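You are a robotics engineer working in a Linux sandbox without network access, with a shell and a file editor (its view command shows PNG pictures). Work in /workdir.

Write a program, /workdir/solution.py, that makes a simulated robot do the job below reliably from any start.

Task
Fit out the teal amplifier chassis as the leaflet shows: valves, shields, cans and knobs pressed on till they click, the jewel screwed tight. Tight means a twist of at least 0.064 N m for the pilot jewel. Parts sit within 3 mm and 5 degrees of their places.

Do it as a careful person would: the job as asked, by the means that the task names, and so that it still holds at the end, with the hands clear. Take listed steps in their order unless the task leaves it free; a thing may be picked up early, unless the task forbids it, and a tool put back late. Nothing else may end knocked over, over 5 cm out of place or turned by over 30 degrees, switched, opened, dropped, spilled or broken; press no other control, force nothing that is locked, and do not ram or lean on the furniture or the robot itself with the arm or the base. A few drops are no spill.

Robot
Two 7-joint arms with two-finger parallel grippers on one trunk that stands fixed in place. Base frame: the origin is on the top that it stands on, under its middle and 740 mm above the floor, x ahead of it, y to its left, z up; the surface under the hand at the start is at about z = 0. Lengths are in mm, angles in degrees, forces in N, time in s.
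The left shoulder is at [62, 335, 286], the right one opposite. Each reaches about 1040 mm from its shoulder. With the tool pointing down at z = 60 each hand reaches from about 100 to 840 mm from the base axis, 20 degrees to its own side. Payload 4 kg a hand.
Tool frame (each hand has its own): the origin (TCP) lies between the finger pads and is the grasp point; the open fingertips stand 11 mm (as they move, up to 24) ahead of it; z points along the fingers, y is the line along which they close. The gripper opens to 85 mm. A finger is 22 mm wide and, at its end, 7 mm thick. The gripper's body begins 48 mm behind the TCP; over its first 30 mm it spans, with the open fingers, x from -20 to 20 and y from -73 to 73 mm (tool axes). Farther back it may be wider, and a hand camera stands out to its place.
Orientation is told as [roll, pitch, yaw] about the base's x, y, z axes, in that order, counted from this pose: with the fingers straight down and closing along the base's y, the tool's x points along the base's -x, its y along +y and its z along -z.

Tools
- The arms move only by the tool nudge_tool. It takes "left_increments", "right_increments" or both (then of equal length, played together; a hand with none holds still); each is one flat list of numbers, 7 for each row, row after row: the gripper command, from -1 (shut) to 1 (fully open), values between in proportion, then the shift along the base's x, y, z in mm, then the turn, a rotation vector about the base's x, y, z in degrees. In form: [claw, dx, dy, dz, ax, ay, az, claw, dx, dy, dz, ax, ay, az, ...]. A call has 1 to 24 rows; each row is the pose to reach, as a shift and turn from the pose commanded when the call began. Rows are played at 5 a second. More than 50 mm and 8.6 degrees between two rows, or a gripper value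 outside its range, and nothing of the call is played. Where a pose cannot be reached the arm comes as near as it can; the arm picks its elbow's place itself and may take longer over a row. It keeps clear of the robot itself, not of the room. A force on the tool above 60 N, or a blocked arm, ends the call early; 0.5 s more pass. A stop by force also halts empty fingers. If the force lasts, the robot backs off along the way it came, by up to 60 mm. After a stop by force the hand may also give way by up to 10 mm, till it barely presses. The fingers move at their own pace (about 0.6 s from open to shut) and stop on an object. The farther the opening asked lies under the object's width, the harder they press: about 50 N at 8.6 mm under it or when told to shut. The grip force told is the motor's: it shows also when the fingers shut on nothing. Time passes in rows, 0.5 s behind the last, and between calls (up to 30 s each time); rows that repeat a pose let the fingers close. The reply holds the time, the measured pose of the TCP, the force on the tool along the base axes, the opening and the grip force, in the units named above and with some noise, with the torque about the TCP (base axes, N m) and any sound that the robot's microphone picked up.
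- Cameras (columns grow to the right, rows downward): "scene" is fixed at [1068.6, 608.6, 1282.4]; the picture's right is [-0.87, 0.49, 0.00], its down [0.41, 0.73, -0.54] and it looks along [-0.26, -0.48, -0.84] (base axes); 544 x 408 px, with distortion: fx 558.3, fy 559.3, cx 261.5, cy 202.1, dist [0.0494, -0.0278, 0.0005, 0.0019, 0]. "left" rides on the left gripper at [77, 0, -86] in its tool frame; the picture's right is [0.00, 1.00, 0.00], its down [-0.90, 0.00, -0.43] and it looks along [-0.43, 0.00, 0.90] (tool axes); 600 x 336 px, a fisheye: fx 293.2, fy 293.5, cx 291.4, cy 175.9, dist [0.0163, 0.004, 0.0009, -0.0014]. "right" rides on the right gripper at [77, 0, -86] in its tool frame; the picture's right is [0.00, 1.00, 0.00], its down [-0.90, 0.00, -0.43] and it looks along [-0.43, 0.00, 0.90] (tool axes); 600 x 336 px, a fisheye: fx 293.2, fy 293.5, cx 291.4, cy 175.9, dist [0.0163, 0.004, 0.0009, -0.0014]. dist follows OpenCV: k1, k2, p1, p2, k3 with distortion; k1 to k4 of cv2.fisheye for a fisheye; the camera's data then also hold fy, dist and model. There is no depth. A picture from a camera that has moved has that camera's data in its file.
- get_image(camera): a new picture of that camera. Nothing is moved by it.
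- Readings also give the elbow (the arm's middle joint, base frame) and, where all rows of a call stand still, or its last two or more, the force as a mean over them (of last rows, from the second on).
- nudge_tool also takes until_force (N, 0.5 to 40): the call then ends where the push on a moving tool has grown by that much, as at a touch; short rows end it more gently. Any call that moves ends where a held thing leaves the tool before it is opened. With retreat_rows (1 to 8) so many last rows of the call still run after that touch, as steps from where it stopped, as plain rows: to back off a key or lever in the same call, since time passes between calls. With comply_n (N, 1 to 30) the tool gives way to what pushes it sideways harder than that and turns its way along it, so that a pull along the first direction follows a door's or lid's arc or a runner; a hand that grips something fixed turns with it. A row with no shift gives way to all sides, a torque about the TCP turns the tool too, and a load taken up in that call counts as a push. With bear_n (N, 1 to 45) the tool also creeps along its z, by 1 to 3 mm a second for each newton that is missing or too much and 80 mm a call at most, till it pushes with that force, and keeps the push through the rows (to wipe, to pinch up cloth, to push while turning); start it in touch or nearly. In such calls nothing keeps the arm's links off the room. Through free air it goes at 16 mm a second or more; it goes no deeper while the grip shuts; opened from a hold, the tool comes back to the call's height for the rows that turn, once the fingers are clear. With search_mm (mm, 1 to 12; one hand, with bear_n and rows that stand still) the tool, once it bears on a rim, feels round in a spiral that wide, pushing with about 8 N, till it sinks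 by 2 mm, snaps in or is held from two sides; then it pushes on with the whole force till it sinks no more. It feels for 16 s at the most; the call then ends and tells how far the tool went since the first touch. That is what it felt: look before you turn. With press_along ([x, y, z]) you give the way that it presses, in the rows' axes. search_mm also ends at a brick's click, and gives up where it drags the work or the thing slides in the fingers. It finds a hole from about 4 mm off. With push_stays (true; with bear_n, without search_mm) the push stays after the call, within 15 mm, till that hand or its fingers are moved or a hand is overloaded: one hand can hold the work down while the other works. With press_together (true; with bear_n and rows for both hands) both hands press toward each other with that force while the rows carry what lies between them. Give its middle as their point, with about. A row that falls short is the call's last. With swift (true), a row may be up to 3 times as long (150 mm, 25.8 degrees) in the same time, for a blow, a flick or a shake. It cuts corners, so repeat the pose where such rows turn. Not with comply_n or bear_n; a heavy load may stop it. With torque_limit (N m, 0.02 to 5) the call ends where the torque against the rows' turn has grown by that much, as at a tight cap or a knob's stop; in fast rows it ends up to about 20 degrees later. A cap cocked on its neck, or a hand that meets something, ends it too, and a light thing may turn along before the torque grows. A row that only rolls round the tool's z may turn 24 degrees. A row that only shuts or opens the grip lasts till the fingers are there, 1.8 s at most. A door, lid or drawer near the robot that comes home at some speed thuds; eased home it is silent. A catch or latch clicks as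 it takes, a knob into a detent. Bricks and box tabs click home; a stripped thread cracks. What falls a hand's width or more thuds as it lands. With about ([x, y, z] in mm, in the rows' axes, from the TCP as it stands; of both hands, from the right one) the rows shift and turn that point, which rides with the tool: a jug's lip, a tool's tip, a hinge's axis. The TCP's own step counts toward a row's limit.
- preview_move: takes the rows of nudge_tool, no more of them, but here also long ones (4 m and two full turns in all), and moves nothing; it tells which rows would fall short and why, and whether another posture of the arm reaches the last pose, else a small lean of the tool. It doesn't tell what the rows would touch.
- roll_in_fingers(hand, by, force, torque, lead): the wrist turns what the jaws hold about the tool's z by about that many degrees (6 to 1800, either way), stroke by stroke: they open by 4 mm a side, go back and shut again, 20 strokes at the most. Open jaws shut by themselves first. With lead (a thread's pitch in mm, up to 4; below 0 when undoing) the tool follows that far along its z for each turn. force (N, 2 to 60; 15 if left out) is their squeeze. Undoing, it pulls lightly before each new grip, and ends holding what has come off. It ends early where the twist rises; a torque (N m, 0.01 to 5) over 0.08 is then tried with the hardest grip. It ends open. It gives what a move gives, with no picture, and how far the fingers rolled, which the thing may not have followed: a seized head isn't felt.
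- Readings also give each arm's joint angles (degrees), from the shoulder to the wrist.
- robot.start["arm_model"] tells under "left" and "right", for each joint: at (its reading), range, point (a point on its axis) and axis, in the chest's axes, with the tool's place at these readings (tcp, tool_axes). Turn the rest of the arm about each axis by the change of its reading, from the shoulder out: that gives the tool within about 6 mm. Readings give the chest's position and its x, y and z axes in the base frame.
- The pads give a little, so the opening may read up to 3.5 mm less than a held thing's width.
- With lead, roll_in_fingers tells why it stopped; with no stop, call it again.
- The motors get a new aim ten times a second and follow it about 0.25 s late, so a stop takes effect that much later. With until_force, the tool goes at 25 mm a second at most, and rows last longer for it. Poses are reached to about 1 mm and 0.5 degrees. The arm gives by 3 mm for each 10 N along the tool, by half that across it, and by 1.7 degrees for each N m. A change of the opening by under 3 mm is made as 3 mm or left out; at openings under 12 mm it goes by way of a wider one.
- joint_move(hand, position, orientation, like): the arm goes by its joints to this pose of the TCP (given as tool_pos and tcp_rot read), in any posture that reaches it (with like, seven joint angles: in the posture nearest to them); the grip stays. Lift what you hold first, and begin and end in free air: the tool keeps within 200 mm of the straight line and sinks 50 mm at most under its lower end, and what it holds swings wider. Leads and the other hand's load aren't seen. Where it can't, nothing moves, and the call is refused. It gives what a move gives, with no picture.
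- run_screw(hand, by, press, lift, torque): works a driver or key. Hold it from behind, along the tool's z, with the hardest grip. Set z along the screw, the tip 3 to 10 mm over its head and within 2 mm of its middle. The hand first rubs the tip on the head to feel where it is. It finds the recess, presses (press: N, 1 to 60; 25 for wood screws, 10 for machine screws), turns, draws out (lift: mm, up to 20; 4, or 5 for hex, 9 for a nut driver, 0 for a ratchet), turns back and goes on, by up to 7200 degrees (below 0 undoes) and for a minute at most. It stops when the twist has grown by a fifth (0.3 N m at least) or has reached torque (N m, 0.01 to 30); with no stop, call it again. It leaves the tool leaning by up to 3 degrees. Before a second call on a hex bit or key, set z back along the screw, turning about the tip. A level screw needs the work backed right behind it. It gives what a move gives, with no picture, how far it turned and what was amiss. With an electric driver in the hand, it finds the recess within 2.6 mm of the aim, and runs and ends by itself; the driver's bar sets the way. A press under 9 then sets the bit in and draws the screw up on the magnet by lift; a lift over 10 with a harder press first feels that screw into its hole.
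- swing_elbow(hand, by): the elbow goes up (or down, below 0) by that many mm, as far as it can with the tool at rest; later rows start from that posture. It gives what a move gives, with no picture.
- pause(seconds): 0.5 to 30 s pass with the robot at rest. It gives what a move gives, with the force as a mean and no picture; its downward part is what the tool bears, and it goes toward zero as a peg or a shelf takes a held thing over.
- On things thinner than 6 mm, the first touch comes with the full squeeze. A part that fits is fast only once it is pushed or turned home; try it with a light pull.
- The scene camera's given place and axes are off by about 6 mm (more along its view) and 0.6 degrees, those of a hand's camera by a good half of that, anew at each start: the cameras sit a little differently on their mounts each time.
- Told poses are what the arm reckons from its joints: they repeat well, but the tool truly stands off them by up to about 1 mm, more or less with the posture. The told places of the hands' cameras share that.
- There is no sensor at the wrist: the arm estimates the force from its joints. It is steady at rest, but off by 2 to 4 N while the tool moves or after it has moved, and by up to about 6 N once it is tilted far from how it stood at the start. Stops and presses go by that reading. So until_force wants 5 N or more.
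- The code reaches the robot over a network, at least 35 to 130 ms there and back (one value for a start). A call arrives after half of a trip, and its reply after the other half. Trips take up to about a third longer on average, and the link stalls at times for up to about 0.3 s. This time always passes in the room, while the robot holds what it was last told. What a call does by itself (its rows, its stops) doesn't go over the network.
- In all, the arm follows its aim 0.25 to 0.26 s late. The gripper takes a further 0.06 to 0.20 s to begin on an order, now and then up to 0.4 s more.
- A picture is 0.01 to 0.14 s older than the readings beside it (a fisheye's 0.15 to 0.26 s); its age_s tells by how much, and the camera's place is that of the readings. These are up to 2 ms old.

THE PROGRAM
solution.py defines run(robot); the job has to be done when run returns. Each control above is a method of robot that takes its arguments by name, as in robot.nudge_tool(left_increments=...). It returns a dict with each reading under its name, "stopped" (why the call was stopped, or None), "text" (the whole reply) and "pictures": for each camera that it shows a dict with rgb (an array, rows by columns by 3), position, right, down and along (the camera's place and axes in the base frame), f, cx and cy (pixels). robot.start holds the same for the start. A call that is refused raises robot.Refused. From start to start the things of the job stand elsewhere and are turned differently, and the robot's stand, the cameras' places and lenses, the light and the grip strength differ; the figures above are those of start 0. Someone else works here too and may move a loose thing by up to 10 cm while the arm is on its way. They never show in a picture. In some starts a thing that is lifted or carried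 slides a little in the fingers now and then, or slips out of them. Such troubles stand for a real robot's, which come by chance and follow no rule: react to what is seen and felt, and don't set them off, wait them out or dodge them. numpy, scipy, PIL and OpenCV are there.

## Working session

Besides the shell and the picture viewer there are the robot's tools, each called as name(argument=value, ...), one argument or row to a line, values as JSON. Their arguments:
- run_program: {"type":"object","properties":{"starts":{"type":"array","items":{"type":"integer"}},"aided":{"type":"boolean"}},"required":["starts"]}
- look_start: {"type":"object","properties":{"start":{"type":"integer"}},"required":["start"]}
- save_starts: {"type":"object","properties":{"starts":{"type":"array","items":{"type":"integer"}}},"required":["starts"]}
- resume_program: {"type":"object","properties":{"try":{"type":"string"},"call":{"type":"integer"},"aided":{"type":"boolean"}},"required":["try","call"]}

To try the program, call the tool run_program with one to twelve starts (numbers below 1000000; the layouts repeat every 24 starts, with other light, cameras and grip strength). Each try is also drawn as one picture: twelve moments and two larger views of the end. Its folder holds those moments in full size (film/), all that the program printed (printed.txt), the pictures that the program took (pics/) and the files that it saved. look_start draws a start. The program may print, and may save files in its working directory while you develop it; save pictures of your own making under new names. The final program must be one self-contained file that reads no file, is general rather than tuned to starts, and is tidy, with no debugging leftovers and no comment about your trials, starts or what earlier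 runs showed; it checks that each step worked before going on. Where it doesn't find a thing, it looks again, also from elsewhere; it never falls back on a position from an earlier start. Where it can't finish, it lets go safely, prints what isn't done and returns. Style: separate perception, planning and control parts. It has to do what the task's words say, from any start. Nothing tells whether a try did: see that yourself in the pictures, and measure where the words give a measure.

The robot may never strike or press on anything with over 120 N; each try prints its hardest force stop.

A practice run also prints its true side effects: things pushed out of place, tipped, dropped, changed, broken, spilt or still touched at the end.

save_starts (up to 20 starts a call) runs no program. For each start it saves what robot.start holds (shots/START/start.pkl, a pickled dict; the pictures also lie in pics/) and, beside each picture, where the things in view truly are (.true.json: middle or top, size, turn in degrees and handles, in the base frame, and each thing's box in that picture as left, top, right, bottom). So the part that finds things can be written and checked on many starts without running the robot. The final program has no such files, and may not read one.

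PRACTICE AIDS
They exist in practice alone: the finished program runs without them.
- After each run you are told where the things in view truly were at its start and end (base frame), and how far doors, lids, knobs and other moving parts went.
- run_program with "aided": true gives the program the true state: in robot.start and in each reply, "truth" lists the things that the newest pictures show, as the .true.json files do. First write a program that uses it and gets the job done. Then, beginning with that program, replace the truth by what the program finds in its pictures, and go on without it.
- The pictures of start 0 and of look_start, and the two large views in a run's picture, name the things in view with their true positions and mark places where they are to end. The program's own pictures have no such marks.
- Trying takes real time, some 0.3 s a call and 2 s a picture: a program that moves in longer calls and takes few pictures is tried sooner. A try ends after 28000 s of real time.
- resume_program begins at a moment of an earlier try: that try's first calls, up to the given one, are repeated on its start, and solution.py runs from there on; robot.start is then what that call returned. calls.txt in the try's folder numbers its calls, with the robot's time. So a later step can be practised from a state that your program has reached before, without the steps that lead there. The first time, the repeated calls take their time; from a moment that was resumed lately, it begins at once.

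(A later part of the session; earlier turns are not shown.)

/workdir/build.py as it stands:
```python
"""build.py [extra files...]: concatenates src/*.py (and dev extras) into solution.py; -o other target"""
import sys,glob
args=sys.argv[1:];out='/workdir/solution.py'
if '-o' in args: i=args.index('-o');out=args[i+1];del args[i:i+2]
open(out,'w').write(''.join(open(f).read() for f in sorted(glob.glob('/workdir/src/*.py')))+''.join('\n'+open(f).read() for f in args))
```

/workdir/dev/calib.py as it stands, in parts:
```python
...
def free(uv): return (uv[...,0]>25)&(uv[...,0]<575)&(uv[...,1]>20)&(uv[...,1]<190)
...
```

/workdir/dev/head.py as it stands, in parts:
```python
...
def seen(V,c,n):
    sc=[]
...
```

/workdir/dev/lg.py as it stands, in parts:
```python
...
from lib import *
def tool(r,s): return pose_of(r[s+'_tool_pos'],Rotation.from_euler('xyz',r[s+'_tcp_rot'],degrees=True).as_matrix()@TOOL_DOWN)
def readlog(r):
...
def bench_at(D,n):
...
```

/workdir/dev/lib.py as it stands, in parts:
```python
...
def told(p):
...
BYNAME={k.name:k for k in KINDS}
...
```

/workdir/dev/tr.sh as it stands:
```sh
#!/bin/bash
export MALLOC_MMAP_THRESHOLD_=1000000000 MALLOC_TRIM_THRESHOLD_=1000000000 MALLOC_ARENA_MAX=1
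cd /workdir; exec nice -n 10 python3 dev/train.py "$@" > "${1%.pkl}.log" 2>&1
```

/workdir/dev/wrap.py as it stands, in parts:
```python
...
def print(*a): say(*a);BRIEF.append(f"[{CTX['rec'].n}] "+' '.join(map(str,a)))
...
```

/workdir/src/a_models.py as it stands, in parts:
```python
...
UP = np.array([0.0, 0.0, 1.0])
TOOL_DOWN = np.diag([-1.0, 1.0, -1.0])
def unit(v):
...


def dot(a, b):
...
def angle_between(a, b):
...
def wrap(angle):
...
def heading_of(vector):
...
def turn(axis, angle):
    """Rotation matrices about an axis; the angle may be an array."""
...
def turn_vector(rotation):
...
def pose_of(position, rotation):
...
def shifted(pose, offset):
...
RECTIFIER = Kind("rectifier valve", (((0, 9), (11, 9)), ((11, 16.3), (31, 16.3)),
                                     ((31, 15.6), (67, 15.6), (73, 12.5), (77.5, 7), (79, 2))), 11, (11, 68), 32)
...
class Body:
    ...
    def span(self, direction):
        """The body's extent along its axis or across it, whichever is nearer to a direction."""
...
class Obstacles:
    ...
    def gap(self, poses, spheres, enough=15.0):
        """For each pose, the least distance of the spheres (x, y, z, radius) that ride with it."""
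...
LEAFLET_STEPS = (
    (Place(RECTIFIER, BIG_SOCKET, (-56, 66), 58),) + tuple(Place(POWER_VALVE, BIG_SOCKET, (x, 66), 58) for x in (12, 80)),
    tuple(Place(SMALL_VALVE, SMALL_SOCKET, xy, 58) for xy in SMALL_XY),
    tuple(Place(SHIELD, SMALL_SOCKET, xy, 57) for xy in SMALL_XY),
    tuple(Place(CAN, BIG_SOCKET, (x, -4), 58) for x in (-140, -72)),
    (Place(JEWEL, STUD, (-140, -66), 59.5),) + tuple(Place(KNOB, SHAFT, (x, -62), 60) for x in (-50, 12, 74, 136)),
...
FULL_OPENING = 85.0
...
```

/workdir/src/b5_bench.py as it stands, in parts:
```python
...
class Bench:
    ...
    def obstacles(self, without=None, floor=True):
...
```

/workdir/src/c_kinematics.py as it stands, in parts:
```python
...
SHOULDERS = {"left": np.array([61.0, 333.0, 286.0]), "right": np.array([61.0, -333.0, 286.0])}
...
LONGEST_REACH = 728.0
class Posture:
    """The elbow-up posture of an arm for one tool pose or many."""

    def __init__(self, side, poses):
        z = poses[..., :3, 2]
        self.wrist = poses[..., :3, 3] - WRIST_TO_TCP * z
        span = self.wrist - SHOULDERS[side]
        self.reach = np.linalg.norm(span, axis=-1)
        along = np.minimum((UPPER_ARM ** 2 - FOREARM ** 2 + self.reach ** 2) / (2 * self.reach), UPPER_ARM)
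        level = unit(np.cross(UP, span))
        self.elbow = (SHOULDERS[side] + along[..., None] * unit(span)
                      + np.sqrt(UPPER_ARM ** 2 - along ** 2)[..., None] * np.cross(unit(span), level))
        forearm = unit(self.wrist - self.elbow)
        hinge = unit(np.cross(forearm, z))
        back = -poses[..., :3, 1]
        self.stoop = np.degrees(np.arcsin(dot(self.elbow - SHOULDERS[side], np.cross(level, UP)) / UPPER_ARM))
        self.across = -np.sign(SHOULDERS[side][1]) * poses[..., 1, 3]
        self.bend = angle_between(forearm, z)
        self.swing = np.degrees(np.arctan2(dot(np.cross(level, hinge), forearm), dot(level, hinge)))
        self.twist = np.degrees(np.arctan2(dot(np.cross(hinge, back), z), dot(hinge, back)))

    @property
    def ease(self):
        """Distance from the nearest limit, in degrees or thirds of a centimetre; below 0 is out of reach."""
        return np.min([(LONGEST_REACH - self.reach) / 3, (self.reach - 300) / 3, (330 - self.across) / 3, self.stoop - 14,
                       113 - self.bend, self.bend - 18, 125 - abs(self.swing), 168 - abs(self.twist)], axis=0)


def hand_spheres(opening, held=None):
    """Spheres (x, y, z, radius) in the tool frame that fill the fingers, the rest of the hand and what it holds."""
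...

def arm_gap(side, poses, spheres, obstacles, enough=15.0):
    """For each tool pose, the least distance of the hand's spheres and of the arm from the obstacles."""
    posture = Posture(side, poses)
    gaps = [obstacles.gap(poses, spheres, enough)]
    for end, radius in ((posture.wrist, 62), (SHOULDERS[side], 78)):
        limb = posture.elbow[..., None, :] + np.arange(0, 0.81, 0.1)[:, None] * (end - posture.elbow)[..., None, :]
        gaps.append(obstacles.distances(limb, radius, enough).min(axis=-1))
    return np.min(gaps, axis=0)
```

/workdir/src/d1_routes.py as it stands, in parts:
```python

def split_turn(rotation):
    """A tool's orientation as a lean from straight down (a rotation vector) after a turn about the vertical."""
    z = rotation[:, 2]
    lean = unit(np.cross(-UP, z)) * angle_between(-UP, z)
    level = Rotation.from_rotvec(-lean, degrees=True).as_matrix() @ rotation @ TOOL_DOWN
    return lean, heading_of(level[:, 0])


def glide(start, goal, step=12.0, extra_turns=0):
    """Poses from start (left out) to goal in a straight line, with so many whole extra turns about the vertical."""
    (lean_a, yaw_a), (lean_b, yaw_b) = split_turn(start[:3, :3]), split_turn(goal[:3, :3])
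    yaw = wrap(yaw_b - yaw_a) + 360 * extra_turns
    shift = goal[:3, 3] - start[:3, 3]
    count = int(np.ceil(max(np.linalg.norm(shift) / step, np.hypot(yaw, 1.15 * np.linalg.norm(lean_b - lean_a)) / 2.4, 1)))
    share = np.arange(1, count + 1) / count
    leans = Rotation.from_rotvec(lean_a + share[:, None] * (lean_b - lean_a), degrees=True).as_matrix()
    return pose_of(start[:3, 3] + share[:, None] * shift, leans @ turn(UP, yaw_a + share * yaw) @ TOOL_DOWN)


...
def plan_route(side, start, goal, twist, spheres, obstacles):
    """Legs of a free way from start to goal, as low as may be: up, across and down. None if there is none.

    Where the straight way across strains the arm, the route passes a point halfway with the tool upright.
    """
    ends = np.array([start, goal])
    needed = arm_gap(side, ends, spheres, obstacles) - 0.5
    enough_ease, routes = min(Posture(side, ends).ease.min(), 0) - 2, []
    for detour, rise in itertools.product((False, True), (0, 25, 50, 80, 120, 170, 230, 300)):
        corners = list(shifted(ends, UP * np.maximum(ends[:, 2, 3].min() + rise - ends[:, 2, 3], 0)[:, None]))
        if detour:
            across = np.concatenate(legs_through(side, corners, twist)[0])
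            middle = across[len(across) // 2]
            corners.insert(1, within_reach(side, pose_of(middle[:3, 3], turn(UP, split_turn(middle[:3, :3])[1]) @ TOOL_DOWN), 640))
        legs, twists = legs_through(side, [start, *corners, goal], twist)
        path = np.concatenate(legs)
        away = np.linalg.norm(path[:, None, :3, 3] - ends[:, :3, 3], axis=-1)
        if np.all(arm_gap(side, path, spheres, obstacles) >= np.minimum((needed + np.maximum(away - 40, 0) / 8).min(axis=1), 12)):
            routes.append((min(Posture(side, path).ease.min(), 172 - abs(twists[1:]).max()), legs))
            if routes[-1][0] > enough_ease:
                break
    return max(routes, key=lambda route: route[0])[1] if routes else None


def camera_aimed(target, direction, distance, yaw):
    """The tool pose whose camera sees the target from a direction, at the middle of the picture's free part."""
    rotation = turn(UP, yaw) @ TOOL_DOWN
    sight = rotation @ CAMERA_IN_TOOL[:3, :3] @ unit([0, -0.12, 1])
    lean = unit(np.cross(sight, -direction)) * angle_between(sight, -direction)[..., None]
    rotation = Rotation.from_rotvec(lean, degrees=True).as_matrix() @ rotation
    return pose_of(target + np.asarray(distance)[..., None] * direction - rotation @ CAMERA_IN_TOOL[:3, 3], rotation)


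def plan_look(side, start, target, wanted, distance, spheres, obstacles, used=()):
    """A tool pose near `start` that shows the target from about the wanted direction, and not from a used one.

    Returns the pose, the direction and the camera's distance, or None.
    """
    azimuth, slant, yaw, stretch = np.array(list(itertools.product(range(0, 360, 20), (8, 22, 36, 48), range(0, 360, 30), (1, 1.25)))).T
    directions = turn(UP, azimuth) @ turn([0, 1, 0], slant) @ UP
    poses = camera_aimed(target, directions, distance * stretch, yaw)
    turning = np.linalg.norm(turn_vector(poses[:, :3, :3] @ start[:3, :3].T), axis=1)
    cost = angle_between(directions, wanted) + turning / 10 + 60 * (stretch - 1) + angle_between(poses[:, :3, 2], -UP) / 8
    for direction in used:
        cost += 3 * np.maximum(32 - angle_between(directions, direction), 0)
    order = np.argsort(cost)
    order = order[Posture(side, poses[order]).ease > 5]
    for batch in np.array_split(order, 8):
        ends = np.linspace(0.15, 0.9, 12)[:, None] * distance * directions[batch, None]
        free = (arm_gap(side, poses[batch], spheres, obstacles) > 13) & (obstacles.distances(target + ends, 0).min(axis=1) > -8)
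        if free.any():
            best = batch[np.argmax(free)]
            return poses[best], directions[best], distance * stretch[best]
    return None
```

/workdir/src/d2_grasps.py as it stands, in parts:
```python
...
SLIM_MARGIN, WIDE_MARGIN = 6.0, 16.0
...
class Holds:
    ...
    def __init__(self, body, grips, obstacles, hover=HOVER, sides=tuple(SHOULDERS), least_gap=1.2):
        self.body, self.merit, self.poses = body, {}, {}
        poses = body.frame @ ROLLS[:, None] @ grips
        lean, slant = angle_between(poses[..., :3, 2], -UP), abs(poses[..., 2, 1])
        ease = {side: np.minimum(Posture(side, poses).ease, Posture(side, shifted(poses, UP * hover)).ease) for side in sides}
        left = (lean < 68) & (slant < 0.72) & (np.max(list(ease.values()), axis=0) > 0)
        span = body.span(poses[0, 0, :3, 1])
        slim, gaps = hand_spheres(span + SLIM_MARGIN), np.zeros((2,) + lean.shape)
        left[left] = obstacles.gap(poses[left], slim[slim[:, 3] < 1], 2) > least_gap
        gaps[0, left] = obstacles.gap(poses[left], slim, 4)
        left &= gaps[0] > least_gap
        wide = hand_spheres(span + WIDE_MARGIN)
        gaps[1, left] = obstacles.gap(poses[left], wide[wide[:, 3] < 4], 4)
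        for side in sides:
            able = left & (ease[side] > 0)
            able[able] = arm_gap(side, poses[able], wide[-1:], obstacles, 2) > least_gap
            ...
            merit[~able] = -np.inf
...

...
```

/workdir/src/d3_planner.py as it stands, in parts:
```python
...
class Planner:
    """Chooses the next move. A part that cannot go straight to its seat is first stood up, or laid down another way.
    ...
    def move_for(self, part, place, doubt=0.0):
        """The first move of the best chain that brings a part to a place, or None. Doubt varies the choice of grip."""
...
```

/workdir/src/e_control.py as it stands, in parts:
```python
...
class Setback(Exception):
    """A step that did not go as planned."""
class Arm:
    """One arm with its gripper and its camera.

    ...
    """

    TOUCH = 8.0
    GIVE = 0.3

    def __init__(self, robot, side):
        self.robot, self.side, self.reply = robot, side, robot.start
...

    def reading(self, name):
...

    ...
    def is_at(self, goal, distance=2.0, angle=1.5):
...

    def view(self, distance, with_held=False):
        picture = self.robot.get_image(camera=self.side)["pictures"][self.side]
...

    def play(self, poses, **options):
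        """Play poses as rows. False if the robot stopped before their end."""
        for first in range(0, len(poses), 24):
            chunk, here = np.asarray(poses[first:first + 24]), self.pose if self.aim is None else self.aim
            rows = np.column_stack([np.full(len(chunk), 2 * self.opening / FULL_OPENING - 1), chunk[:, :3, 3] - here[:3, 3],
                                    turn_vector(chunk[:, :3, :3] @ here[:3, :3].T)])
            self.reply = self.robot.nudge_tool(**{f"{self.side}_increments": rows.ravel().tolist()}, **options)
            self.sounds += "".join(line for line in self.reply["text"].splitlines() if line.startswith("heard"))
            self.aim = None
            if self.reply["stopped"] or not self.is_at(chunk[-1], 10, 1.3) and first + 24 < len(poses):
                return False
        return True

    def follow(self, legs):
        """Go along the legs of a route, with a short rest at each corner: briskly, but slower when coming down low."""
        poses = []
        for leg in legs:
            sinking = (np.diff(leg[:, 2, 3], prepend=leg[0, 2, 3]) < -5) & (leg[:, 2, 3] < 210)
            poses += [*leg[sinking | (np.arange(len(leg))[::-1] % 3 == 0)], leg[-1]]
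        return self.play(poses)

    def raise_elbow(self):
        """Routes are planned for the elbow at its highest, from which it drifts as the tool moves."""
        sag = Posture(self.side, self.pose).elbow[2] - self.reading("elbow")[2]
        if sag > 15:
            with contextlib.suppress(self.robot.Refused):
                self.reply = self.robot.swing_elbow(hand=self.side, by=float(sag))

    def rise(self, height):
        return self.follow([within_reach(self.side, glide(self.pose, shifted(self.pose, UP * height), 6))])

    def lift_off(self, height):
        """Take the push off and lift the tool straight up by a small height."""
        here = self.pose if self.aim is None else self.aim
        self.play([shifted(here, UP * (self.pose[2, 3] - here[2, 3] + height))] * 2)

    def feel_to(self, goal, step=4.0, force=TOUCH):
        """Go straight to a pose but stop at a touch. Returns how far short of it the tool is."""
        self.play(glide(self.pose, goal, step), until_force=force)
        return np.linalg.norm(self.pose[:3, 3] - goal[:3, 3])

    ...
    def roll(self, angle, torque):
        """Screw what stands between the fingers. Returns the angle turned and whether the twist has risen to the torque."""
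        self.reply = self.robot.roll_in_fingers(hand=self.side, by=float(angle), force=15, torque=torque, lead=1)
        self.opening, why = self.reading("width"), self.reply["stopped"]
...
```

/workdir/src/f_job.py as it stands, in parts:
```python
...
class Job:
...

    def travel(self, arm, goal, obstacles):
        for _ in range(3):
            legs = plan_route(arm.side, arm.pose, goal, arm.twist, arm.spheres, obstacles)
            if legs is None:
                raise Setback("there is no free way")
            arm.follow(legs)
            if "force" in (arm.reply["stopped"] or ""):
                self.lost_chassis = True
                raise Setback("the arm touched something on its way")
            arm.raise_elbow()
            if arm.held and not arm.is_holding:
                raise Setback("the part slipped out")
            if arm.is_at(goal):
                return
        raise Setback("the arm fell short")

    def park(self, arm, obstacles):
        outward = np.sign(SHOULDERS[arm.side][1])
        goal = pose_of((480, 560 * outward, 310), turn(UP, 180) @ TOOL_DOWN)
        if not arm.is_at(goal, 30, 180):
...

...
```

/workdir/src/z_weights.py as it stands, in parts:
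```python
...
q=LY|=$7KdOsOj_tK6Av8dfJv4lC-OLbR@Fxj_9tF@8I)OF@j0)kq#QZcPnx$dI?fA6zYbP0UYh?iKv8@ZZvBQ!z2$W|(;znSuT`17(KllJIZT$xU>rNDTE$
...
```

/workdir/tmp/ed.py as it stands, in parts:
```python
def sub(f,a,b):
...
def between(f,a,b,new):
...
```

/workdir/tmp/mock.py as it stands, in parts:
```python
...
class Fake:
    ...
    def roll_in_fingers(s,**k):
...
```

```bash
cd /workdir/dev; python3 lg.py 027_start60 1332 1339 t | cut -c1-330; echo; python3 lg.py 027_start60 1060 1072 | cut -c1-330; grep -n -B3 -A12 Traceback ../runs/027_start60/trace.txt | cut -c1-150 | tail -12; sed -n '/^\[10[0-6][0-9]/p' ../runs/027_start60/trace.txt | cut -c1-200
```

```text
1332 l pick t2725 [633.3, 221.2, 86.8] [0, 15, -45] rows 4 miss [0.4, -0.3, 0.5] 0.1 model [658, 8, 81, -152] J [175, -66, 130, 55, 49, 90, -171] F [1, 2, -1] w 22.7  
    ["left joints allow a turn about the tool's z of: [350.0, 0.0]"]
1333 l PIC 
1334 l travel t2729 [630.8, 108.5, 134.9] [-2, -7, -157] rows 24 miss [1.4, 44.4, -17.9] 42.8 model [670, -8, 80, -1] J [175, -74, 96, 53, 67, 99, -72] F [0, 0, -2] w 22.7  
    ['left hand out of reach, approached as far as the arm can: row 19 (row 19: joint 1 at its end (1 is at the shoulder); short by 8.0 mm and 7.0 degrees)', "left joints allow a turn about the tool's z of: [250.0, -100.0]"]
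1335 l travel t2730 [630.8, 108.6, 135.0] [-2, -7, -157]  J [175, -74, 96, 53, 67, 99, -72] F [0, 0, -2] w 22.7 {'hand': 'left', 'by': 120.4408339784161} 
    ['left hand out of reach, approached as far as the arm can: row 1']
1336 l travel t2731 [631.3, 105.3, 136.8] [0, -7, -161] rows 23 miss [4.1, 128.3, -52.5] 125.1 model [681, -15, 79, 82] J [175, -74, 95, 53, 67, 99, -68] F [-1, 1, -1] w 22.7  
    ['left hand out of reach, approached as far as the arm can: row 3 (row 3: joint 1 at its end (1 is at the shoulder); short by 4.0 mm and 3.0 degrees)', "left joints allow a turn about the tool's z of: [240.0, -100.0]"]
1337 l travel t2732 [631.3, 105.4, 137.0] [0, -7, -161]  J [175, -74, 95, 53, 67, 99, -68] F [-1, 1, -1] w 22.7 {'hand': 'left', 'by': 121.76366516362526} 
    ['left hand out of reach, approached as far as the arm can: row 1']
1338 l travel t2734 [632.3, 101.0, 139.6] [1, -7, -167] rows 23 miss [5.1, 124.0, -49.7] 119.3 model [681, -15, 79, 82] J [175, -73, 96, 53, 66, 97, -62] F [-1, 1, -2] w 22.7  
    ['left hand out of reach, approached as far as the arm can: row 4 (row 4: joint 1 at its end (1 is at the shoulder); short by 6.0 mm and 4.0 degrees)', "left joints allow a turn about the tool's z of: [240.0, -110.0]"]
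1339 l travel t2734 [632.2, 101.1, 139.4] [1, -7, -167]  J [175, -73, 96, 53, 66, 97, -62] F [-1, 1, -2] w 22.7 {'hand': 'left', 'by': 117.78436446043042} 
    ['left hand out of reach, approached as far as the arm can: row 1']

1060 l travel t2083 [419.7, 180.7, 208.9] [8, 16, -87] rows 24 miss [-0.5, -1.0, -0.3] 0.3 model [456, 19, 61, -139] J [31, 20, -6, 105, 22, 62, -141] F [-1, 2, -2] w 85.1  
1061 l travel t2084 [420.4, 182.3, 208.9] [8, 16, -87] rows 3 miss [0.2, 0.6, -0.3] 0.3 model [456, 19, 61, -139] J [31, 20, -6, 105, 22, 62, -140] F [-1, 2, -2] w 85.1  
1062 l PIC survey>look
1063 l travel t2089 [429.6, 45.9, 207.2] [-14, 1, 176] rows 19 miss [-0.1, -0.3, -0.0] 0.5 model [553, 11, 73, -44] J [27, 35, -29, 83, 26, 78, -58] F [0, 2, -2] w 85.1  
1064 l PIC survey>look
1065 l travel t2096 [172.6, -12.2, 178.0] [-10, 39, 174] rows 22 miss [0.5, 0.1, 0.2] 0.4 model [409, 42, 63, -127] J [57, 56, -79, 114, 67, 108, -159] F [2, 2, 2] w 85.1  
1066 l travel t2097 [172.6, -12.2, 178.2] [-10, 39, 174]  J [57, 56, -79, 114, 67, 108, -159] F [2, 2, 2] w 85.1 {'hand': 'left', 'by': 135.60850099656693} 
1067 l PIC survey>look
1068 l travel t2100 [197.8, 136.6, 178.9] [-14, 36, -159] rows 11 miss [-0.3, 0.2, -0.3] 0.2 model [359, 29, 67, -136] J [48, 35, -59, 123, 43, 85, -161] F [-2, -1, 0] w 85.1  
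1069 l travel t2102 [198.0, 136.6, 179.0] [-14, 37, -159]  J [73, 23, -22, 124, 34, 72, -143] F [0, 0, 0] w 85.1 {'hand': 'left', 'by': 43.28936515534997} 
1070 l PIC survey>look
1071 l free_hand t2104 [198.1, 136.6, 179.0] [-14, 37, -159] rows 2 miss [0.1, 0.0, 0.0] 0.0 model [359, 29, 67, -135] J [72, 23, -22, 124, 34, 72, -143] F [0, 0, 0] w 85.1  
1072 l free_hand t2105 [197.6, 136.4, 223.8] [-14, 37, -159] rows 4 miss [-0.5, -0.2, -0.2] 0.1 model [378, 27, 75, -131] J [71, 17, -23, 120, 31, 79, -137] F [-1, 0, -1] w 85.1  
136-  File "solution.py", line 2719, in run
137-    try: _run(CTX['rec'])
138-         ~~~~^^^^^^^^^^^^
139-  File "solution.py", line 1690, in run
140-    job.work()
141-    ~~~~~~~~^^
142-  File "solution.py", line 1672, in work
143-    self.advance(place)
144-    ~~~~~~~~~~~~^^^^^^^
145-  File "solution.py", line 2685, in f
146-    r=g(self,*a,**k)
147-  File "solution.py", line 2685, in f
[1022 t2002]   pushes 6 [-72.1,-5.8,59.6]@15/1 [-72.2,-6.1,59.5]@27/5 [-73.5,-9.4,69.6]@18/4 [-72.4,-6.0,59.8]@15/4 [-72.4,-6.2,59.6]@28/6 [-72.4,-5.7,58.6]@35/6S
```

```bash
cd /workdir; cat > tmp/t9.py <<'E'
import sys;sys.path.insert(0,'/workdir/dev')
from lg import *
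np.set_printoptions(suppress=True,precision=1,linewidth=180)
D=readlog('027_start54');b=bench_at(D,98);part=[q for q in b.loose if q.kind is RECTIFIER][0];P=Planner(b);m=P.move_for(part,LEAFLET_STEPS[0][0])
print(m.side,m.grasp,part.axis)
e=D['log'][98];T=tool(e['r'],'left');print(T, e['r']['left_joint angles'])
ob=b.obstacles();sp=hand_spheres(50)
for h in (0,45,70,100,150,200,250,300):
    G=shifted(m.grasp,UP*h);po=Posture(m.side,G);print(h,arm_gap(m.side,G[None],sp,ob),ob.gap(G,sp),po.wrist,po.elbow,po.ease)
print([ (s[0][:3,3],s[1]) for s in b.scenery[:1]])
E
python3 tmp/t9.py
```

```text
left [[   0.4   -0.5    0.8  409.9]
 [  -0.2   -0.9   -0.4 -258.4]
 [   0.9    0.    -0.5   28.2]
 [   0.     0.     0.     1. ]] [-0.9  0.5  0. ]
[[   0.6   -0.8   -0.2  446.8]
 [  -0.8   -0.5   -0.1 -246.2]
 [   0.     0.2   -1.   112.3]
 [   0.     0.     0.     1. ]] [50.5, 65.5, 1.0, 32.9, -14.1, 82.5, 7.8]
0 [3.2] 3.2059937 [ 173.3 -132.5  182.9] [148.7 -30.6 479.2] 4.915166057474664
45 [2.8] 2.815415 [ 173.3 -132.5  227.9] [143.7  -9.9 515.8] 8.285509588134417
70 [-8.2] -8.171353 [ 173.3 -132.5  252.9] [140.7   2.8 534.7] 10.583082255311865
100 [-21.] -20.996616 [ 173.3 -132.5  282.9] [136.8  18.9 555.9] 13.775200651865859
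150 [-12.] -12.040517 [ 173.3 -132.5  332.9] [130.   47.1 587.2] 20.187811665517486
200 [15.] 15.0 [ 173.3 -132.5  382.9] [123.1  75.5 613.2] 22.749329992735973
250 [15.] 15.0 [ 173.3 -132.5  432.9] [116.6 102.4 633.8] 20.286673307264557
300 [15.] 15.0 [ 173.3 -132.5  482.9] [110.8 126.6 649.5] 16.290019017379027
[(array([308.3,  66.9, 132.3]), (6.0, 211.0, 148.5))]
```

```bash
cd /workdir; cat tmp/mk1.log tmp/mk2.log; cat > tmp/flip2.py <<'E'
import sys;sys.path.insert(0,'/workdir/dev')
from lg import *
R=lambda v:np.round(v).astype(int).tolist()
for r in sorted(glob.glob('/workdir/runs/027_*')):
    D=readlog(r);bad={'left':0,'right':0};last={};c=0
    for e in D['log']:
        if 'pic' in e: continue
        s=e['side'];J=e['r'][s+'_joint angles'];T=tool(e['r'],s);P=Posture(s,T)
        h=-heading_of(P.wrist-SHOULDERS[s])*(1 if s=='left' else -1)
        b=J[1]<0 or abs(wrap(J[0]-h))>70
        line=f"{e['n']}{s[0]} {e['name'][:5]} {e['stack'].split('>')[-2:]} {R(T[:3,3])} J{R(J)} h{h:.0f} stoop{P.stoop:.0f} reach{P.reach:.0f} sag{P.elbow[2]-e['r'][s+'_elbow'][2]:.0f}"
        if b and not bad[s] and c<3: print(r[-2:],last.get(s),'\n  ',line);c+=1
        bad[s]=b;last[s]=line
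E
python3 tmp/flip2.py
```

```text
027_start48 223 215 held 62 with unsure 0 cal [26, 26] 0.31
027_start51 326 269 held 56 with unsure 5 cal [25, 23] 0.3
027_start50 562 274 held 63 with unsure 0 cal [33, 21] 0.28
027_start54 77 51 held 6 with unsure 0 cal [20, 22] 0.17
027_start55 156 152 held 23 with unsure 2 cal [16, 16] 0.23
50 1265r nudge ['look', 'travel'] [327, -183, 224] J[44, 19, -2, 106, 18, 76, -144] h47 stoop19 reach451 sag0 
   1267r nudge ['look', 'travel'] [190, -546, 251] J[43, -79, 60, 116, 33, 88, 34] h-92 stoop15 reach405 sag319
50 1681l swing ['look', 'travel'] [300, 34, 306] J[110, 50, 113, 97, 136, -97, -176] h56 stoop10 reach500 sag150 
   1682l nudge ['look', 'travel'] [334, 337, 177] J[96, -34, 121, 126, 169, -51, -54] h-39 stoop22 reach351 sag39
50 2172r nudge ['look', 'travel'] [276, -159, 183] J[44, 24, -36, 121, 41, 73, -129] h72 stoop20 reach370 sag11 
   2174r nudge ['look', 'travel'] [201, -533, 177] J[32, -58, 91, 129, 22, 55, 74] h-94 stoop20 reach339 sag166
51 590r swing ['look', 'travel'] [146, -52, 298] J[163, 56, 112, 112, -16, 74, -80] h107 stoop11 reach431 sag180 
   591r nudge ['look', 'travel'] [297, -266, 524] J[176, 4, 170, 70, -3, 117, 35] h13 stoop-3 reach607 sag0
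56 556r nudge ['look', 'travel'] [223, -20, 206] J[88, 19, 13, 108, 16, 64, -147] h79 stoop20 reach445 sag0 
   558r nudge ['look', 'travel'] [233, -376, 198] J[67, -22, 105, 132, -4, 62, -148] h-50 stoop9 reach321 sag24
56 1141l swing ['look', 'travel'] [294, 64, 278] J[95, 67, 128, 103, 127, -117, -175] h50 stoop10 reach473 sag253 
   1142l nudge ['look', 'travel'] [281, 477, 177] J[79, -28, 142, 124, 161, -60, -43] h-70 stoop23 reach363 sag13
56 1349l swing ['look', 'travel'] [216, 25, 324] J[137, 46, 116, 102, 149, -87, -176] h78 stoop6 reach479 sag133 
   1350l nudge ['look', 'travel'] [294, 286, 505] J[132, 7, 136, 74, 175, -117, -73] h9 stoop-3 reach594 sag3
60 1087l nudge ['look', 'travel'] [179, -33, 186] J[75, 34, -28, 100, 41, 80, -114] h94 stoop31 reach480 sag11 
   1089l nudge ['look', 'travel'] [330, 336, 297] J[76, -31, 91, 116, -9, 70, 109] h-39 stoop8 reach407 sag53
60 1483r nudge ['look', 'travel'] [326, -181, 200] J[74, 24, 37, 109, 7, 69, -130] h47 stoop22 reach440 sag9 
   1485r nudge ['look', 'travel'] [244, -531, 177] J[59, -72, 80, 116, 36, 80, -5] h-72 stoop25 reach407 sag247
```

```bash
cd /workdir; cat > tmp/t10.py <<'E'
import sys;sys.path.insert(0,'/workdir/dev')
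from lg import *
R=lambda v:np.round(v).astype(int).tolist()
for r in sorted(glob.glob('/workdir/runs/027_*')):
  D=readlog(r);seen={};c=0
  for e in D['log']:
    for t in e['r'].get('truth',[]):
        if t['name'] not in BYNAME and 'chassis' not in t['name']:
            k=t['name'];L=seen.setdefault(k,[])
            if not any(np.linalg.norm(np.subtract(t['centre'],q))<4 for q in L):
                L.append(t['centre'])
                if r.endswith('50') and c<30: print(e['n'],e['stack'],k,t['centre'],t['size']);c+=1
  print(r[-2:],{k:len(v) for k,v in seen.items()})
  for e in D['log']:
    st=e['r'].get('stopped')
    if st and 'travel' in e['stack']: print('   ',e['n'],e['stack'],st[:90],R(e['r'][e['side']+'_tool_pos']))
E
python3 tmp/t10.py; cat runs/027_start50/printed.txt | tail -5; ls runs/027_start50 | head -20
```

```text
48 {}
49 {}
50 {}
    829 inspect>look>travel stopped in row 22 (left hand): the arm was blocked (forearm on something outside); the com [608, 248, 100]
    875 inspect>look>travel stopped in row 10 (left hand): the arm was blocked (forearm on something outside); the com [638, 289, 111]
    880 inspect>look>travel stopped in row 9 (left hand): the arm was blocked (upper arm on something outside); the co [664, 308, 136]
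    882 inspect>look>travel stopped in row 4 (left hand): the arm was blocked (upper arm on something outside); the co [664, 308, 149]
    884 inspect>look>travel stopped in row 5 (left hand): the arm was blocked (upper arm on something outside); the co [664, 308, 150]
    928 find_mouth>line_up>travel stopped in row 11 (left hand): the held thing left the tool; the commanded pose is now the [687, 204, 125]
    1341 survey>look>travel stopped in row 10 (left hand): the arm was blocked (forearm on something outside); the com [480, 237, 205]
    1956 survey>look>travel stopped in row 5 (left hand): the arm was blocked (upper arm on something outside); the co [521, 234, 198]
    1958 survey>look>travel stopped in row 4 (left hand): the arm was blocked (upper arm on something outside); the co [521, 228, 210]
    1959 survey>look>travel stopped in row 3 (left hand): the arm was blocked (upper arm on something outside); the co [521, 222, 223]
51 {}
52 {}
    446 find_mouth>line_up>travel stopped in row 8 (left hand): the held thing left the tool; the commanded pose is now the  [638, 250, 228]
53 {}
54 {}
55 {}
56 {}
    293 inspect>look>travel stopped in row 9 (left hand): the arm was blocked (upper arm on something outside); the co [728, 200, 116]
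    316 survey>look>travel stopped in row 4 (left hand): the arm was blocked (forearm on something outside); the comm [534, 111, 266]
    396 inspect>look>travel stopped in row 10 (left hand): the arm was blocked (upper arm on something outside); the c [716, 229, 138]
    422 survey>look>travel stopped in row 24 (left hand): the arm was blocked (forearm on something outside); the com [398, 293, 226]
    424 survey>look>travel stopped in row 5 (left hand): the arm was blocked (forearm on something outside); the comm [388, 282, 244]
    426 survey>look>travel stopped in row 5 (left hand): the arm was blocked (forearm on something outside); the comm [376, 271, 258]
    782 inspect>look>travel stopped in row 12 (left hand): the arm was blocked (upper arm on something outside); the c [676, 252, 135]
    891 inspect>look>travel stopped in row 11 (left hand): the arm was blocked (upper arm on something outside); the c [726, 210, 132]
    995 inspect>look>travel stopped in row 8 (left hand): the arm was blocked (upper arm on something outside); the co [707, 233, 136]
    1432 survey>look>travel stopped in row 14 (left hand): the arm was blocked (forearm on something outside); the com [402, 309, 192]
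    1837 inspect>look>travel stopped in row 13 (left hand): the arm was blocked; the commanded pose is now the measured [680, 251, 135]
57 {}
58 {}
60 {}
[1697] control knob: the arm fell short
[1740] control knob: the arm fell short
[1774] control knob: the arm fell short
[3159] Not fitted: control knob, control knob
[3159] cpu 317 calls 3159 pics 562 MB 560
cal.pkl
calls.txt
film
film.png
log.pkl
pics
printed.txt
solution.py
trace.txt
```

```bash
cd /workdir; cat tmp/mk1.log tmp/mk2.log | wc -l; for s in 48 49 51 52 53 58 50 60; do echo == $s; grep -v '^\[[0-9]* t[0-9]*\] \(  \|PICK\|chassis\)' runs/027_start$s/trace.txt | grep '^\[' | grep -v 'fell short\|no free way'| cut -c1-120 | head -8; grep pushes runs/027_start$s/trace.txt | awk '{printf "%s ", $4}'; echo; grep rolls runs/027_start$s/trace.txt; done
```

```text
8
== 48
[1053 t2097] All parts are fitted.
[1053 t2097] cpu 116 calls 1053 pics 223 MB 281
3 6 3 3 7 3 6 6 2 3 3 2 2 3 3 1 
[1033 t2046]   rolls 13 1055.0 [(63.0, 11), (2.0, 12)]
== 49
[918 t1944] All parts are fitted.
[918 t1944] cpu 110 calls 918 pics 204 MB 283
3 3 3 3 3 3 7 3 3 6 7 1 2 2 2 3 
[728 t1551]   rolls 13 1055.0 [(63.0, 11), (2.0, 12)]
== 51
[142 t320] power valve: the part slipped out
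[526 t1127] valve shield: the part slipped out
[1303 t2667] All parts are fitted.
[1303 t2667] cpu 165 calls 1303 pics 326 MB 378
3 3 5 3 3 3 2 2 2 6 6 2 3 3 2 2 
[1133 t2349]   rolls 13 1055.0 [(63.0, 11), (2.0, 12)]
== 52
[446 t950] valve shield: the part slipped out
[658 t1361] valve shield: something is in the part's way
[1201 t2485] All parts are fitted.
[1201 t2485] cpu 148 calls 1201 pics 291 MB 338
3 3 3 3 3 3 2 8 2 8 6 3 3 2 2 2 1 
[1183 t2442]   rolls 13 1054.0 [(63.0, 11), (1.0, 12)]
== 53
[482 t970] valve shield: the part slipped out
[980 t2048] All parts are fitted.
[980 t2048] cpu 122 calls 980 pics 251 MB 293
3 3 3 3 3 3 2 2 3 3 3 2 2 2 3 2 
[821 t1761]   rolls 13 1053.0 [(63.0, 11), (0.0, 12)]
== 58
[208 t430] small valve: the part is not where it was
[410 t785] valve shield: something is in the fingers' way
[1014 t1967] All parts are fitted.
[1014 t1967] cpu 106 calls 1014 pics 210 MB 283
3 4 3 8 3 4 3 5 6 10 6 3 3 2 2 2 
[996 t1925]   rolls 14 1084.0 [(2.0, 12), (2.0, 13)]
== 50
[929 t1998] control knob: the part slipped out
[3159 t5863] Not fitted: control knob, control knob
[3159 t5863] cpu 317 calls 3159 pics 562 MB 560
3 3 3 3 3 3 3 1 3 5 3 3 1 2 3 
[805 t1763]   rolls 46 1036.0 [(14.0, 2), (14.0, 6), (14.0, 9), (9.0, 44), (2.0, 45)]
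== 60
[1205 t2375] pilot jewel: the part did not find the mouth of its mount
[2191 t4246] Traceback (most recent call last):
[2191 t4246] cpu 242 calls 2191 pics 483 MB 387
3 3 3 5 3 3 6 4 8 9 3 6 4 4 4 4 2 2 
[1279 t2623]   rolls 14 1103.0 [(12.0, 12), (11.0, 13)]
```

```bash
cd /workdir; cat > tmp/t11.py <<'E'
import sys;sys.path.insert(0,'/workdir/dev')
from lg import *
X=[];cnt=collections.Counter()
def swivel(s,r):
    T=tool(r,s);P=Posture(s,T);u=unit(P.wrist-SHOULDERS[s]);a,b=[(q-SHOULDERS[s])-u*((q-SHOULDERS[s])@u) for q in(P.elbow,np.array(r[s+'_elbow']))]
    return np.degrees(np.arctan2(np.cross(a,b)@u,a@b)),P,P.elbow[2]-r[s+'_elbow'][2]
for n in (48,49,51,52,53,58):
    D=readlog(f'027_start{n}');last=D['start']
    for e in D['log']:
        cnt[e['name'],e['stack'].split('>')[-1]]+=1/6
        if 'pic' in e: continue
        s=e['side'];r=e['r']
        if e['name']=='nudge_tool' and e['stack'].endswith('travel') and min(r[s+'_joint angles'][5],last[s+'_joint angles'][5])>0 and 'out of reach' not in r['text']:
            (a,P,_),(b,Q,sag)=swivel(s,last),swivel(s,r)
            X.append((len(e['k'][s+'_increments'])//7,b-a,sag,wrap(heading_of(Q.wrist-SHOULDERS[s])-heading_of(P.wrist-SHOULDERS[s])),Q.swing-P.swing,Q.twist-P.twist,min(P.stoop,Q.stoop),b))
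        last=r
X=np.array(X)
for lo,hi in((1,8),(9,12),(13,16),(17,23),(24,24)):
    m=(X[:,0]>=lo)&(X[:,0]<=hi);print(lo,hi,m.sum()//6,np.percentile(abs(X[m,1]),[50,90,99,100]).round(),np.percentile(X[m,2],[50,90,99,100]).round())
A=X[:,3:6];c=np.linalg.lstsq(A,X[:,1],rcond=None)[0];print(c,X[:,1].std(),(X[:,1]-A@c).std())
print([(k,round(v)) for k,v in cnt.most_common(14)])
E
python3 tmp/t11.py; cat tmp/mk1.log tmp/mk2.log | wc -l
```

```text
1 8 44 [ 1.  4.  8. 13.] [  7.  53. 128. 175.]
9 12 81 [ 4. 18. 29. 54.] [  5.  19.  73. 127.]
13 16 55 [10. 28. 45. 51.] [  7.  31.  92. 149.]
17 23 56 [12. 36. 60. 65.] [  5.  53. 146. 374.]
24 24 80 [18. 35. 62. 88.] [  5.  38.  98. 174.]
[ 0.18519371  0.28053082 -0.14372228] 17.267465657806945 6.970278689193311
[(('nudge_tool', 'travel'), 337), (('nudge_tool', 'dab'), 212), (('get_image', 'look'), 168), (('nudge_tool', 'pick'), 89), (('swing_elbow', 'travel'), 76), (('nudge_tool', 'let_go'), 43), (('get_image', 'check_held'), 38), (('get_image', 'pick'), 23), (('get_image', ''), 22), (('nudge_tool', 'press_on'), 19), (('nudge_tool', 'screw_on'), 16), (('roll_in_fingers', 'screw_on'), 13), (('nudge_tool', 'set_down'), 11), (('nudge_tool', 'free_hand'), 5)]
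9
```

```bash
cd /workdir/tmp; cat ed.py; cat > e1.py <<'E'
from ed import *
sub('c_kinematics.py','''        self.across = -np.sign(SHOULDERS[side][1]) * poses[..., 1, 3]
        self.bend = angle_between(forearm, z)
        self.swing = np.degrees(np.arctan2(dot(np.cross(level, hinge), forearm), dot(level, hinge)))
        self.twist = np.degrees(np.arctan2(dot(np.cross(hinge, back), z), dot(hinge, back)))
''','''        self.sense = np.sign(SHOULDERS[side][1])
        self.ahead, self.across, self.heading = span[..., 0], -self.sense * poses[..., 1, 3], heading_of(span)
        self.fold = angle_between(self.elbow - SHOULDERS[side], forearm)
        self.swing = np.degrees(np.arctan2(dot(np.cross(level, hinge), forearm), dot(level, hinge)))
        self.bend = angle_between(forearm, z)
        self.least_bend = angle_between(span, z) - angle_between(span, forearm)
        self.twist = np.degrees(np.arctan2(dot(np.cross(hinge, back), z), dot(hinge, back)))

    @property
    def joints(self):
        return np.stack([-self.sense * self.heading, self.stoop, 0 * self.stoop, self.fold, self.sense * self.swing,
                         self.bend, self.sense * self.twist], axis=-1)
''')
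sub('c_kinematics.py','''        return np.min([(LONGEST_REACH - self.reach) / 3, (self.reach - 300) / 3, (330 - self.across) / 3, self.stoop - 14,
                       113 - self.bend, self.bend - 18, 125 - abs(self.swing), 168 - abs(self.twist)], axis=0)''',
'''        return np.min([(LONGEST_REACH - self.reach) / 3, (self.ahead - 90) / 3, (330 - self.across) / 3, self.stoop - 14,
                       135 - self.fold, 113 - self.bend, self.least_bend - 8, 168 - abs(self.twist)], axis=0)''')
sub('c_kinematics.py','''    """The elbow-up posture of an arm for one tool pose or many."""''','''    """The elbow-up posture of an arm for one tool pose or many.

    `least_bend` is what is left of the wrist's bend wherever the elbow swings; at zero the wrist may turn inside out.
    """''')
E
python3 e1.py; cat planall.sh; cat ../tmp/mk1.log ../tmp/mk2.log | tail -20
```

```text
def sub(f,a,b):
    f=f if '/' in f else '/workdir/src/'+f
    s=open(f).read();assert s.count(a)==1,(f,a,s.count(a));open(f,'w').write(s.replace(a,b))
def between(f,a,b,new):
    f=f if '/' in f else '/workdir/src/'+f
    s=open(f).read();assert s.count(a)==1,(f,a,s.count(a));i=s.index(a);j=s.index(b,i+1) if b else len(s);open(f,'w').write(s[:i]+new+s[j:])
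cd /workdir; export OPENBLAS_NUM_THREADS=1
(timeout 560 python3 tmp/t3.py $(seq 0 11) > tmp/plan_a.txt & timeout 560 python3 tmp/t3.py $(seq 12 23) > tmp/plan_b.txt; wait); cat tmp/plan_a.txt tmp/plan_b.txt | python3 -c "
import sys,re
for l in sys.stdin:
    if l[0]=='[': continue
    w=l.split(' ',2);items=re.findall(r'[a-z]{3}:.*?(?= [a-z]{3}:|$)',w[2].strip())
    bad=[i for i in items if 'FAIL' in i or min(map(int,re.findall(r'\((-?\d+)\)',i)))<4 or i.count('(')>2]
    print(w[0],w[1],'moves',sum(i.count('(') for i in items),' '.join(bad))
"
027_start48 223 215 held 62 with unsure 0 cal [26, 26] 0.31
027_start51 326 269 held 56 with unsure 5 cal [25, 23] 0.3
027_start52 291 276 held 63 with unsure 21 cal [27, 25] 0.43
027_start53 251 244 held 62 with unsure 0 cal [24, 21] 0.42
027_start50 562 274 held 63 with unsure 0 cal [33, 21] 0.28
027_start54 77 51 held 6 with unsure 0 cal [20, 22] 0.17
027_start55 156 152 held 23 with unsure 2 cal [16, 16] 0.23
027_start56 386 106 held 14 with unsure 0 cal [19, 21] 0.33
027_start57 157 138 held 34 with unsure 0 cal [24, 24] 0.26
027_start60 483 364 held 62 with unsure 6 cal [19, 24] 0.26
```

```bash
cd /workdir/tmp; cat > e2.py <<'E'
from ed import *
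sub('c_kinematics.py','''def arm_gap(side, poses''','''def is_open_above(poses, spheres, obstacles):
    """For each tool pose, whether nothing hangs over the hand, so that it can come and go straight from above."""
    return np.all([obstacles.gap(shifted(poses, UP * rise), spheres, 8) > rise / 40 for rise in range(40, 241, 40)], axis=0)


def arm_gap(side, poses''')
between('d1_routes.py','''        if np.all(arm_gap(side, path''','''    return max(routes''','''        gaps, wanted = arm_gap(side, path, spheres, obstacles), np.minimum((needed + np.maximum(away - 40, 0) / 8).min(axis=1), 12)
        if np.all(gaps >= np.minimum(wanted, wanted / 3)):
            ease = min(Posture(side, path).ease.min(), 172 - abs(twists[1:]).max(), enough_ease)
            routes.append((ease + min((gaps - wanted).min(), 0), legs))
            if routes[-1][0] >= enough_ease:
                break
''')
sub('d1_routes.py','''        if free.any():
            best''','''        free[free] = is_open_above(poses[batch[free]], spheres, obstacles)
        if free.any():
            best''')
sub('d2_grasps.py','''        wide = hand_spheres(span + WIDE_MARGIN)
''','''        left[left] = is_open_above(poses[left], slim[slim[:, 3] > 7], obstacles)
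        wide = hand_spheres(span + WIDE_MARGIN)
''')
between('e_control.py','''    def play(self''','''    def rise(self''','''    def play(self, poses, **options):
        """Play poses as rows. False if the robot stopped before their end."""
        for first in range(0, len(poses), 24):
            chunk, here = np.asarray(poses[first:first + 24]), self.pose if self.aim is None else self.aim
            rows = np.column_stack([np.full(len(chunk), 2 * self.opening / FULL_OPENING - 1), chunk[:, :3, 3] - here[:3, 3],
                                    turn_vector(chunk[:, :3, :3] @ here[:3, :3].T)])
            self.order("nudge_tool", **{f"{self.side}_increments": rows.ravel().tolist()}, **options)
            if self.reply["stopped"]:
                return False
        return True

    def follow(self, legs):
        """Go along the legs of a route, with a short rest at each corner: briskly, but slower when coming down low.

        The elbow drifts from its top as the other joints turn, so the way is gone in stages, and it is raised after each.
        """
        poses = [self.pose]
        for leg in legs:
            sinking = (np.diff(leg[:, 2, 3], prepend=leg[0, 2, 3]) < -5) & (leg[:, 2, 3] < 210)
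            for pose in (*leg[sinking | (np.arange(len(leg))[::-1] % 3 == 0)], leg[-1]):
                poses += list(glide(poses[-1], pose, 42, 8))
        posture = Posture(self.side, np.array(poses))
        drift = np.cumsum(abs(wrap(np.diff(posture.joints, axis=0)) @ self.ELBOW_DRIFT))
        for stage in np.split(np.array(poses[1:]), np.flatnonzero(np.diff(drift // 32)) + 1):
            for chunk in np.array_split(stage, np.ceil(len(stage) / 24)):
                if not self.play(chunk) or not self.is_at(chunk[-1], 4, 1.3):
                    return
            self.raise_elbow()
            if self.is_tangled:
                return

    def raise_elbow(self):
        if self.sag > 15:
            with contextlib.suppress(Setback):
                self.order("swing_elbow", hand=self.side, by=float(self.sag))

    def untangle(self, goals):
        """Go by the joints to the first of some high poses that the arm can reach in the planned posture."""
        for goal in goals:
            orientation = Rotation.from_matrix(goal[:3, :3] @ TOOL_DOWN).as_euler("xyz", degrees=True)
            with contextlib.suppress(Setback):
                return self.order("joint_move", hand=self.side, position=goal[:3, 3].tolist(), orientation=orientation.tolist(),
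                                  like=Posture(self.side, goal).joints.tolist())

''')
sub('e_control.py','''    def view(self, distance''','''    def order(self, control, **arguments):
        try:
            self.reply = getattr(self.robot, control)(**arguments)
        except self.robot.Refused as refusal:
            raise Setback(f"the robot refused: {refusal}") from None
        self.sounds += "".join(line for line in self.reply["text"].splitlines() if line.startswith("heard"))
        self.aim = None

    def view(self, distance''')
sub('e_control.py','''    @property
    def spheres(self):''','''    @property
    def sag(self):
        """How far the elbow is below its top, where routes are planned to have it."""
        return Posture(self.side, self.pose).elbow[2] - self.reading("elbow")[2]

    @property
    def is_tangled(self):
        """Whether the shoulder or the wrist is turned inside out."""
        joints = self.reading("joint angles")
        return joints[1] < 0 or joints[5] < 0

    @property
    def spheres(self):''')
sub('e_control.py','''    GIVE = 0.3
''','''    GIVE = 0.3
    ELBOW_DRIFT = (-0.2, 0, 0, 0, 0.3, 0, -0.15)
''')
sub('e_control.py','''        self.reply = self.robot.roll_in_fingers(hand''','''        self.order("roll_in_fingers", hand''')
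sub('e_control.py','''        return self.follow([within_reach''','''        self.follow([within_reach''')
sub('d1_routes.py','''def glide(start, goal, step=12.0, extra_turns=0):''','''def glide(start, goal, step=12.0, turn_step=2.4, extra_turns=0):''')
sub('d1_routes.py','''lean_b - lean_a)) / 2.4, 1)))''','''lean_b - lean_a)) / turn_step, 1)))''')
E
python3 e2.py; cat ../tmp/mk1.log ../tmp/mk2.log | wc -l; pgrep -a python
```

```text
12
```

```bash
cd /workdir/tmp; cat > e3.py <<'E'
from ed import *
between('f_job.py','''    def travel(self''','''    def park(self''','''    def travel(self, arm, goal, obstacles):
        for attempt in range(4):
            if arm.is_tangled or arm.sag > 60 or attempt == 2:
                arm.rise(max(SAFE_HEIGHT - arm.pose[2, 3], 0))
                arm.untangle(resting_poses(arm.side, arm.pose))
            legs = plan_route(arm.side, arm.pose, goal, arm.twist, arm.spheres, obstacles)
            if legs is None or arm.is_tangled:
                raise Setback("there is no free way")
            arm.follow(legs)
            if arm.held and not arm.is_holding:
                raise Setback("the part slipped out")
            if arm.reply["stopped"]:
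                self.lost_chassis = True
                raise Setback("the arm touched something on its way")
            if arm.is_at(goal) and not arm.is_tangled:
                return
        raise Setback("the arm fell short")

''')
sub('d1_routes.py','''def camera_aimed(''','''def resting_poses(side, near):
    """Easy poses high over the bench on an arm's own side, those nearest to a pose first."""
    outward = np.sign(SHOULDERS[side][1])
    poses = [pose_of((x, y * outward, SAFE_HEIGHT), turn(UP, yaw) @ TOOL_DOWN)
             for x in (450, 560) for y in (150, 330, 510) for yaw in (120, 180, 240)]
    return sorted(poses, key=lambda pose: np.linalg.norm(pose[:3, 3] - near[:3, 3]) + angle_between(pose[:3, 0], near[:3, 0]))


def camera_aimed(''')
sub('d1_routes.py','''def split_turn(rotation):''','''SAFE_HEIGHT = 380.0


def split_turn(rotation):''')
E
python3 e3.py; cd ..; cat > dev/x_untangle.py <<'E'
def run(robot):
    R=lambda v:np.round(v).astype(int).tolist()
    arms=[Arm(robot,s) for s in SHOULDERS];arm=[a for a in arms if a.is_tangled][0];arm.opening=0 if arm.reading('width')<22 else arm.reading('width')
    show=lambda t:print(t,R(arm.pose[:3,3]),R(arm.reading('tcp_rot')),R(arm.reading('joint angles')),round(arm.sag),arm.reading('width'),round(arm.reply['time']),arm.reply['stopped'])
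    show('start');arm.rise(SAFE_HEIGHT-arm.pose[2,3]);show('risen');T,J=arm.pose,arm.reading('joint angles');eu=lambda g:Rotation.from_matrix(g[:3,:3]@TOOL_DOWN).as_euler('xyz',degrees=True).tolist()
    ok=0
    for g in resting_poses(arm.side,T)[::2]:
        try:
            arm.order('joint_move',hand=arm.side,position=g[:3,3].tolist(),orientation=eu(g),like=Posture(arm.side,g).joints.tolist());show(('ok',R(g[:3,3]),R(Posture(arm.side,g).joints)))
            if not ok: print(arm.reply['text'][-300:])
            ok+=1
            if ok>3: break
            arm.order('joint_move',hand=arm.side,position=T[:3,3].tolist(),orientation=eu(T),like=list(J));show('back')
        except Setback as e: print(R(g[:3,3]),R(eu(g)),str(e)[:250])
E
python3 build.py dev/x_untangle.py; cat tmp/mk1.log tmp/mk2.log | tail -12; pgrep -a python
```

```text
027_start48 223 215 held 62 with unsure 0 cal [26, 26] 0.31
027_start51 326 269 held 56 with unsure 5 cal [25, 23] 0.3
027_start52 291 276 held 63 with unsure 21 cal [27, 25] 0.43
027_start53 251 244 held 62 with unsure 0 cal [24, 21] 0.42
027_start58 210 203 held 51 with unsure 3 cal [26, 21] 0.19
027_start50 562 274 held 63 with unsure 0 cal [33, 21] 0.28
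027_start54 77 51 held 6 with unsure 0 cal [20, 22] 0.17
027_start55 156 152 held 23 with unsure 2 cal [16, 16] 0.23
027_start56 386 106 held 14 with unsure 0 cal [19, 21] 0.33
027_start57 157 138 held 34 with unsure 0 cal [24, 24] 0.26
027_start60 483 364 held 62 with unsure 6 cal [19, 24] 0.26
025_start25 150 139 held 29 with unsure 2 cal [30, 29] 0.49
```

```bash
cd /workdir; (while pgrep -f mktask.py >/dev/null; do sleep 2; done; sleep 3; while pgrep -f mktask.py >/dev/null; do sleep 2; done; dev/tr.sh nets/n6.pkl 14000 nets/n5.pkl 0.012 2 0.15) > /dev/null 2>&1 &
sleep 100; cd /workdir; tail -n 3 tmp/mk1.log tmp/mk2.log; cat nets/n6.log; pgrep -a python; free -m
```

```text
==> tmp/mk1.log <==
027_start58 210 203 held 51 with unsure 3 cal [26, 21] 0.19
026_start26 190 189 held 43 with unsure 1 cal [33, 21] 0.3
026_start29 115 103 held 17 with unsure 0 cal [24, 20] 0.23

==> tmp/mk2.log <==
027_start60 483 364 held 62 with unsure 6 cal [19, 24] 0.26
025_start25 150 139 held 29 with unsure 2 cal [30, 29] 0.49
025_start26 600 177 held 15 with unsure 1 cal [33, 22] 0.29
4040 52081
20 7 ce 1.9651 off 9.01 axis 0.529
               total        used        free      shared  buff/cache   available
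Mem:            3984         862        2449          13         920        3122
Swap:              0           0           0
```

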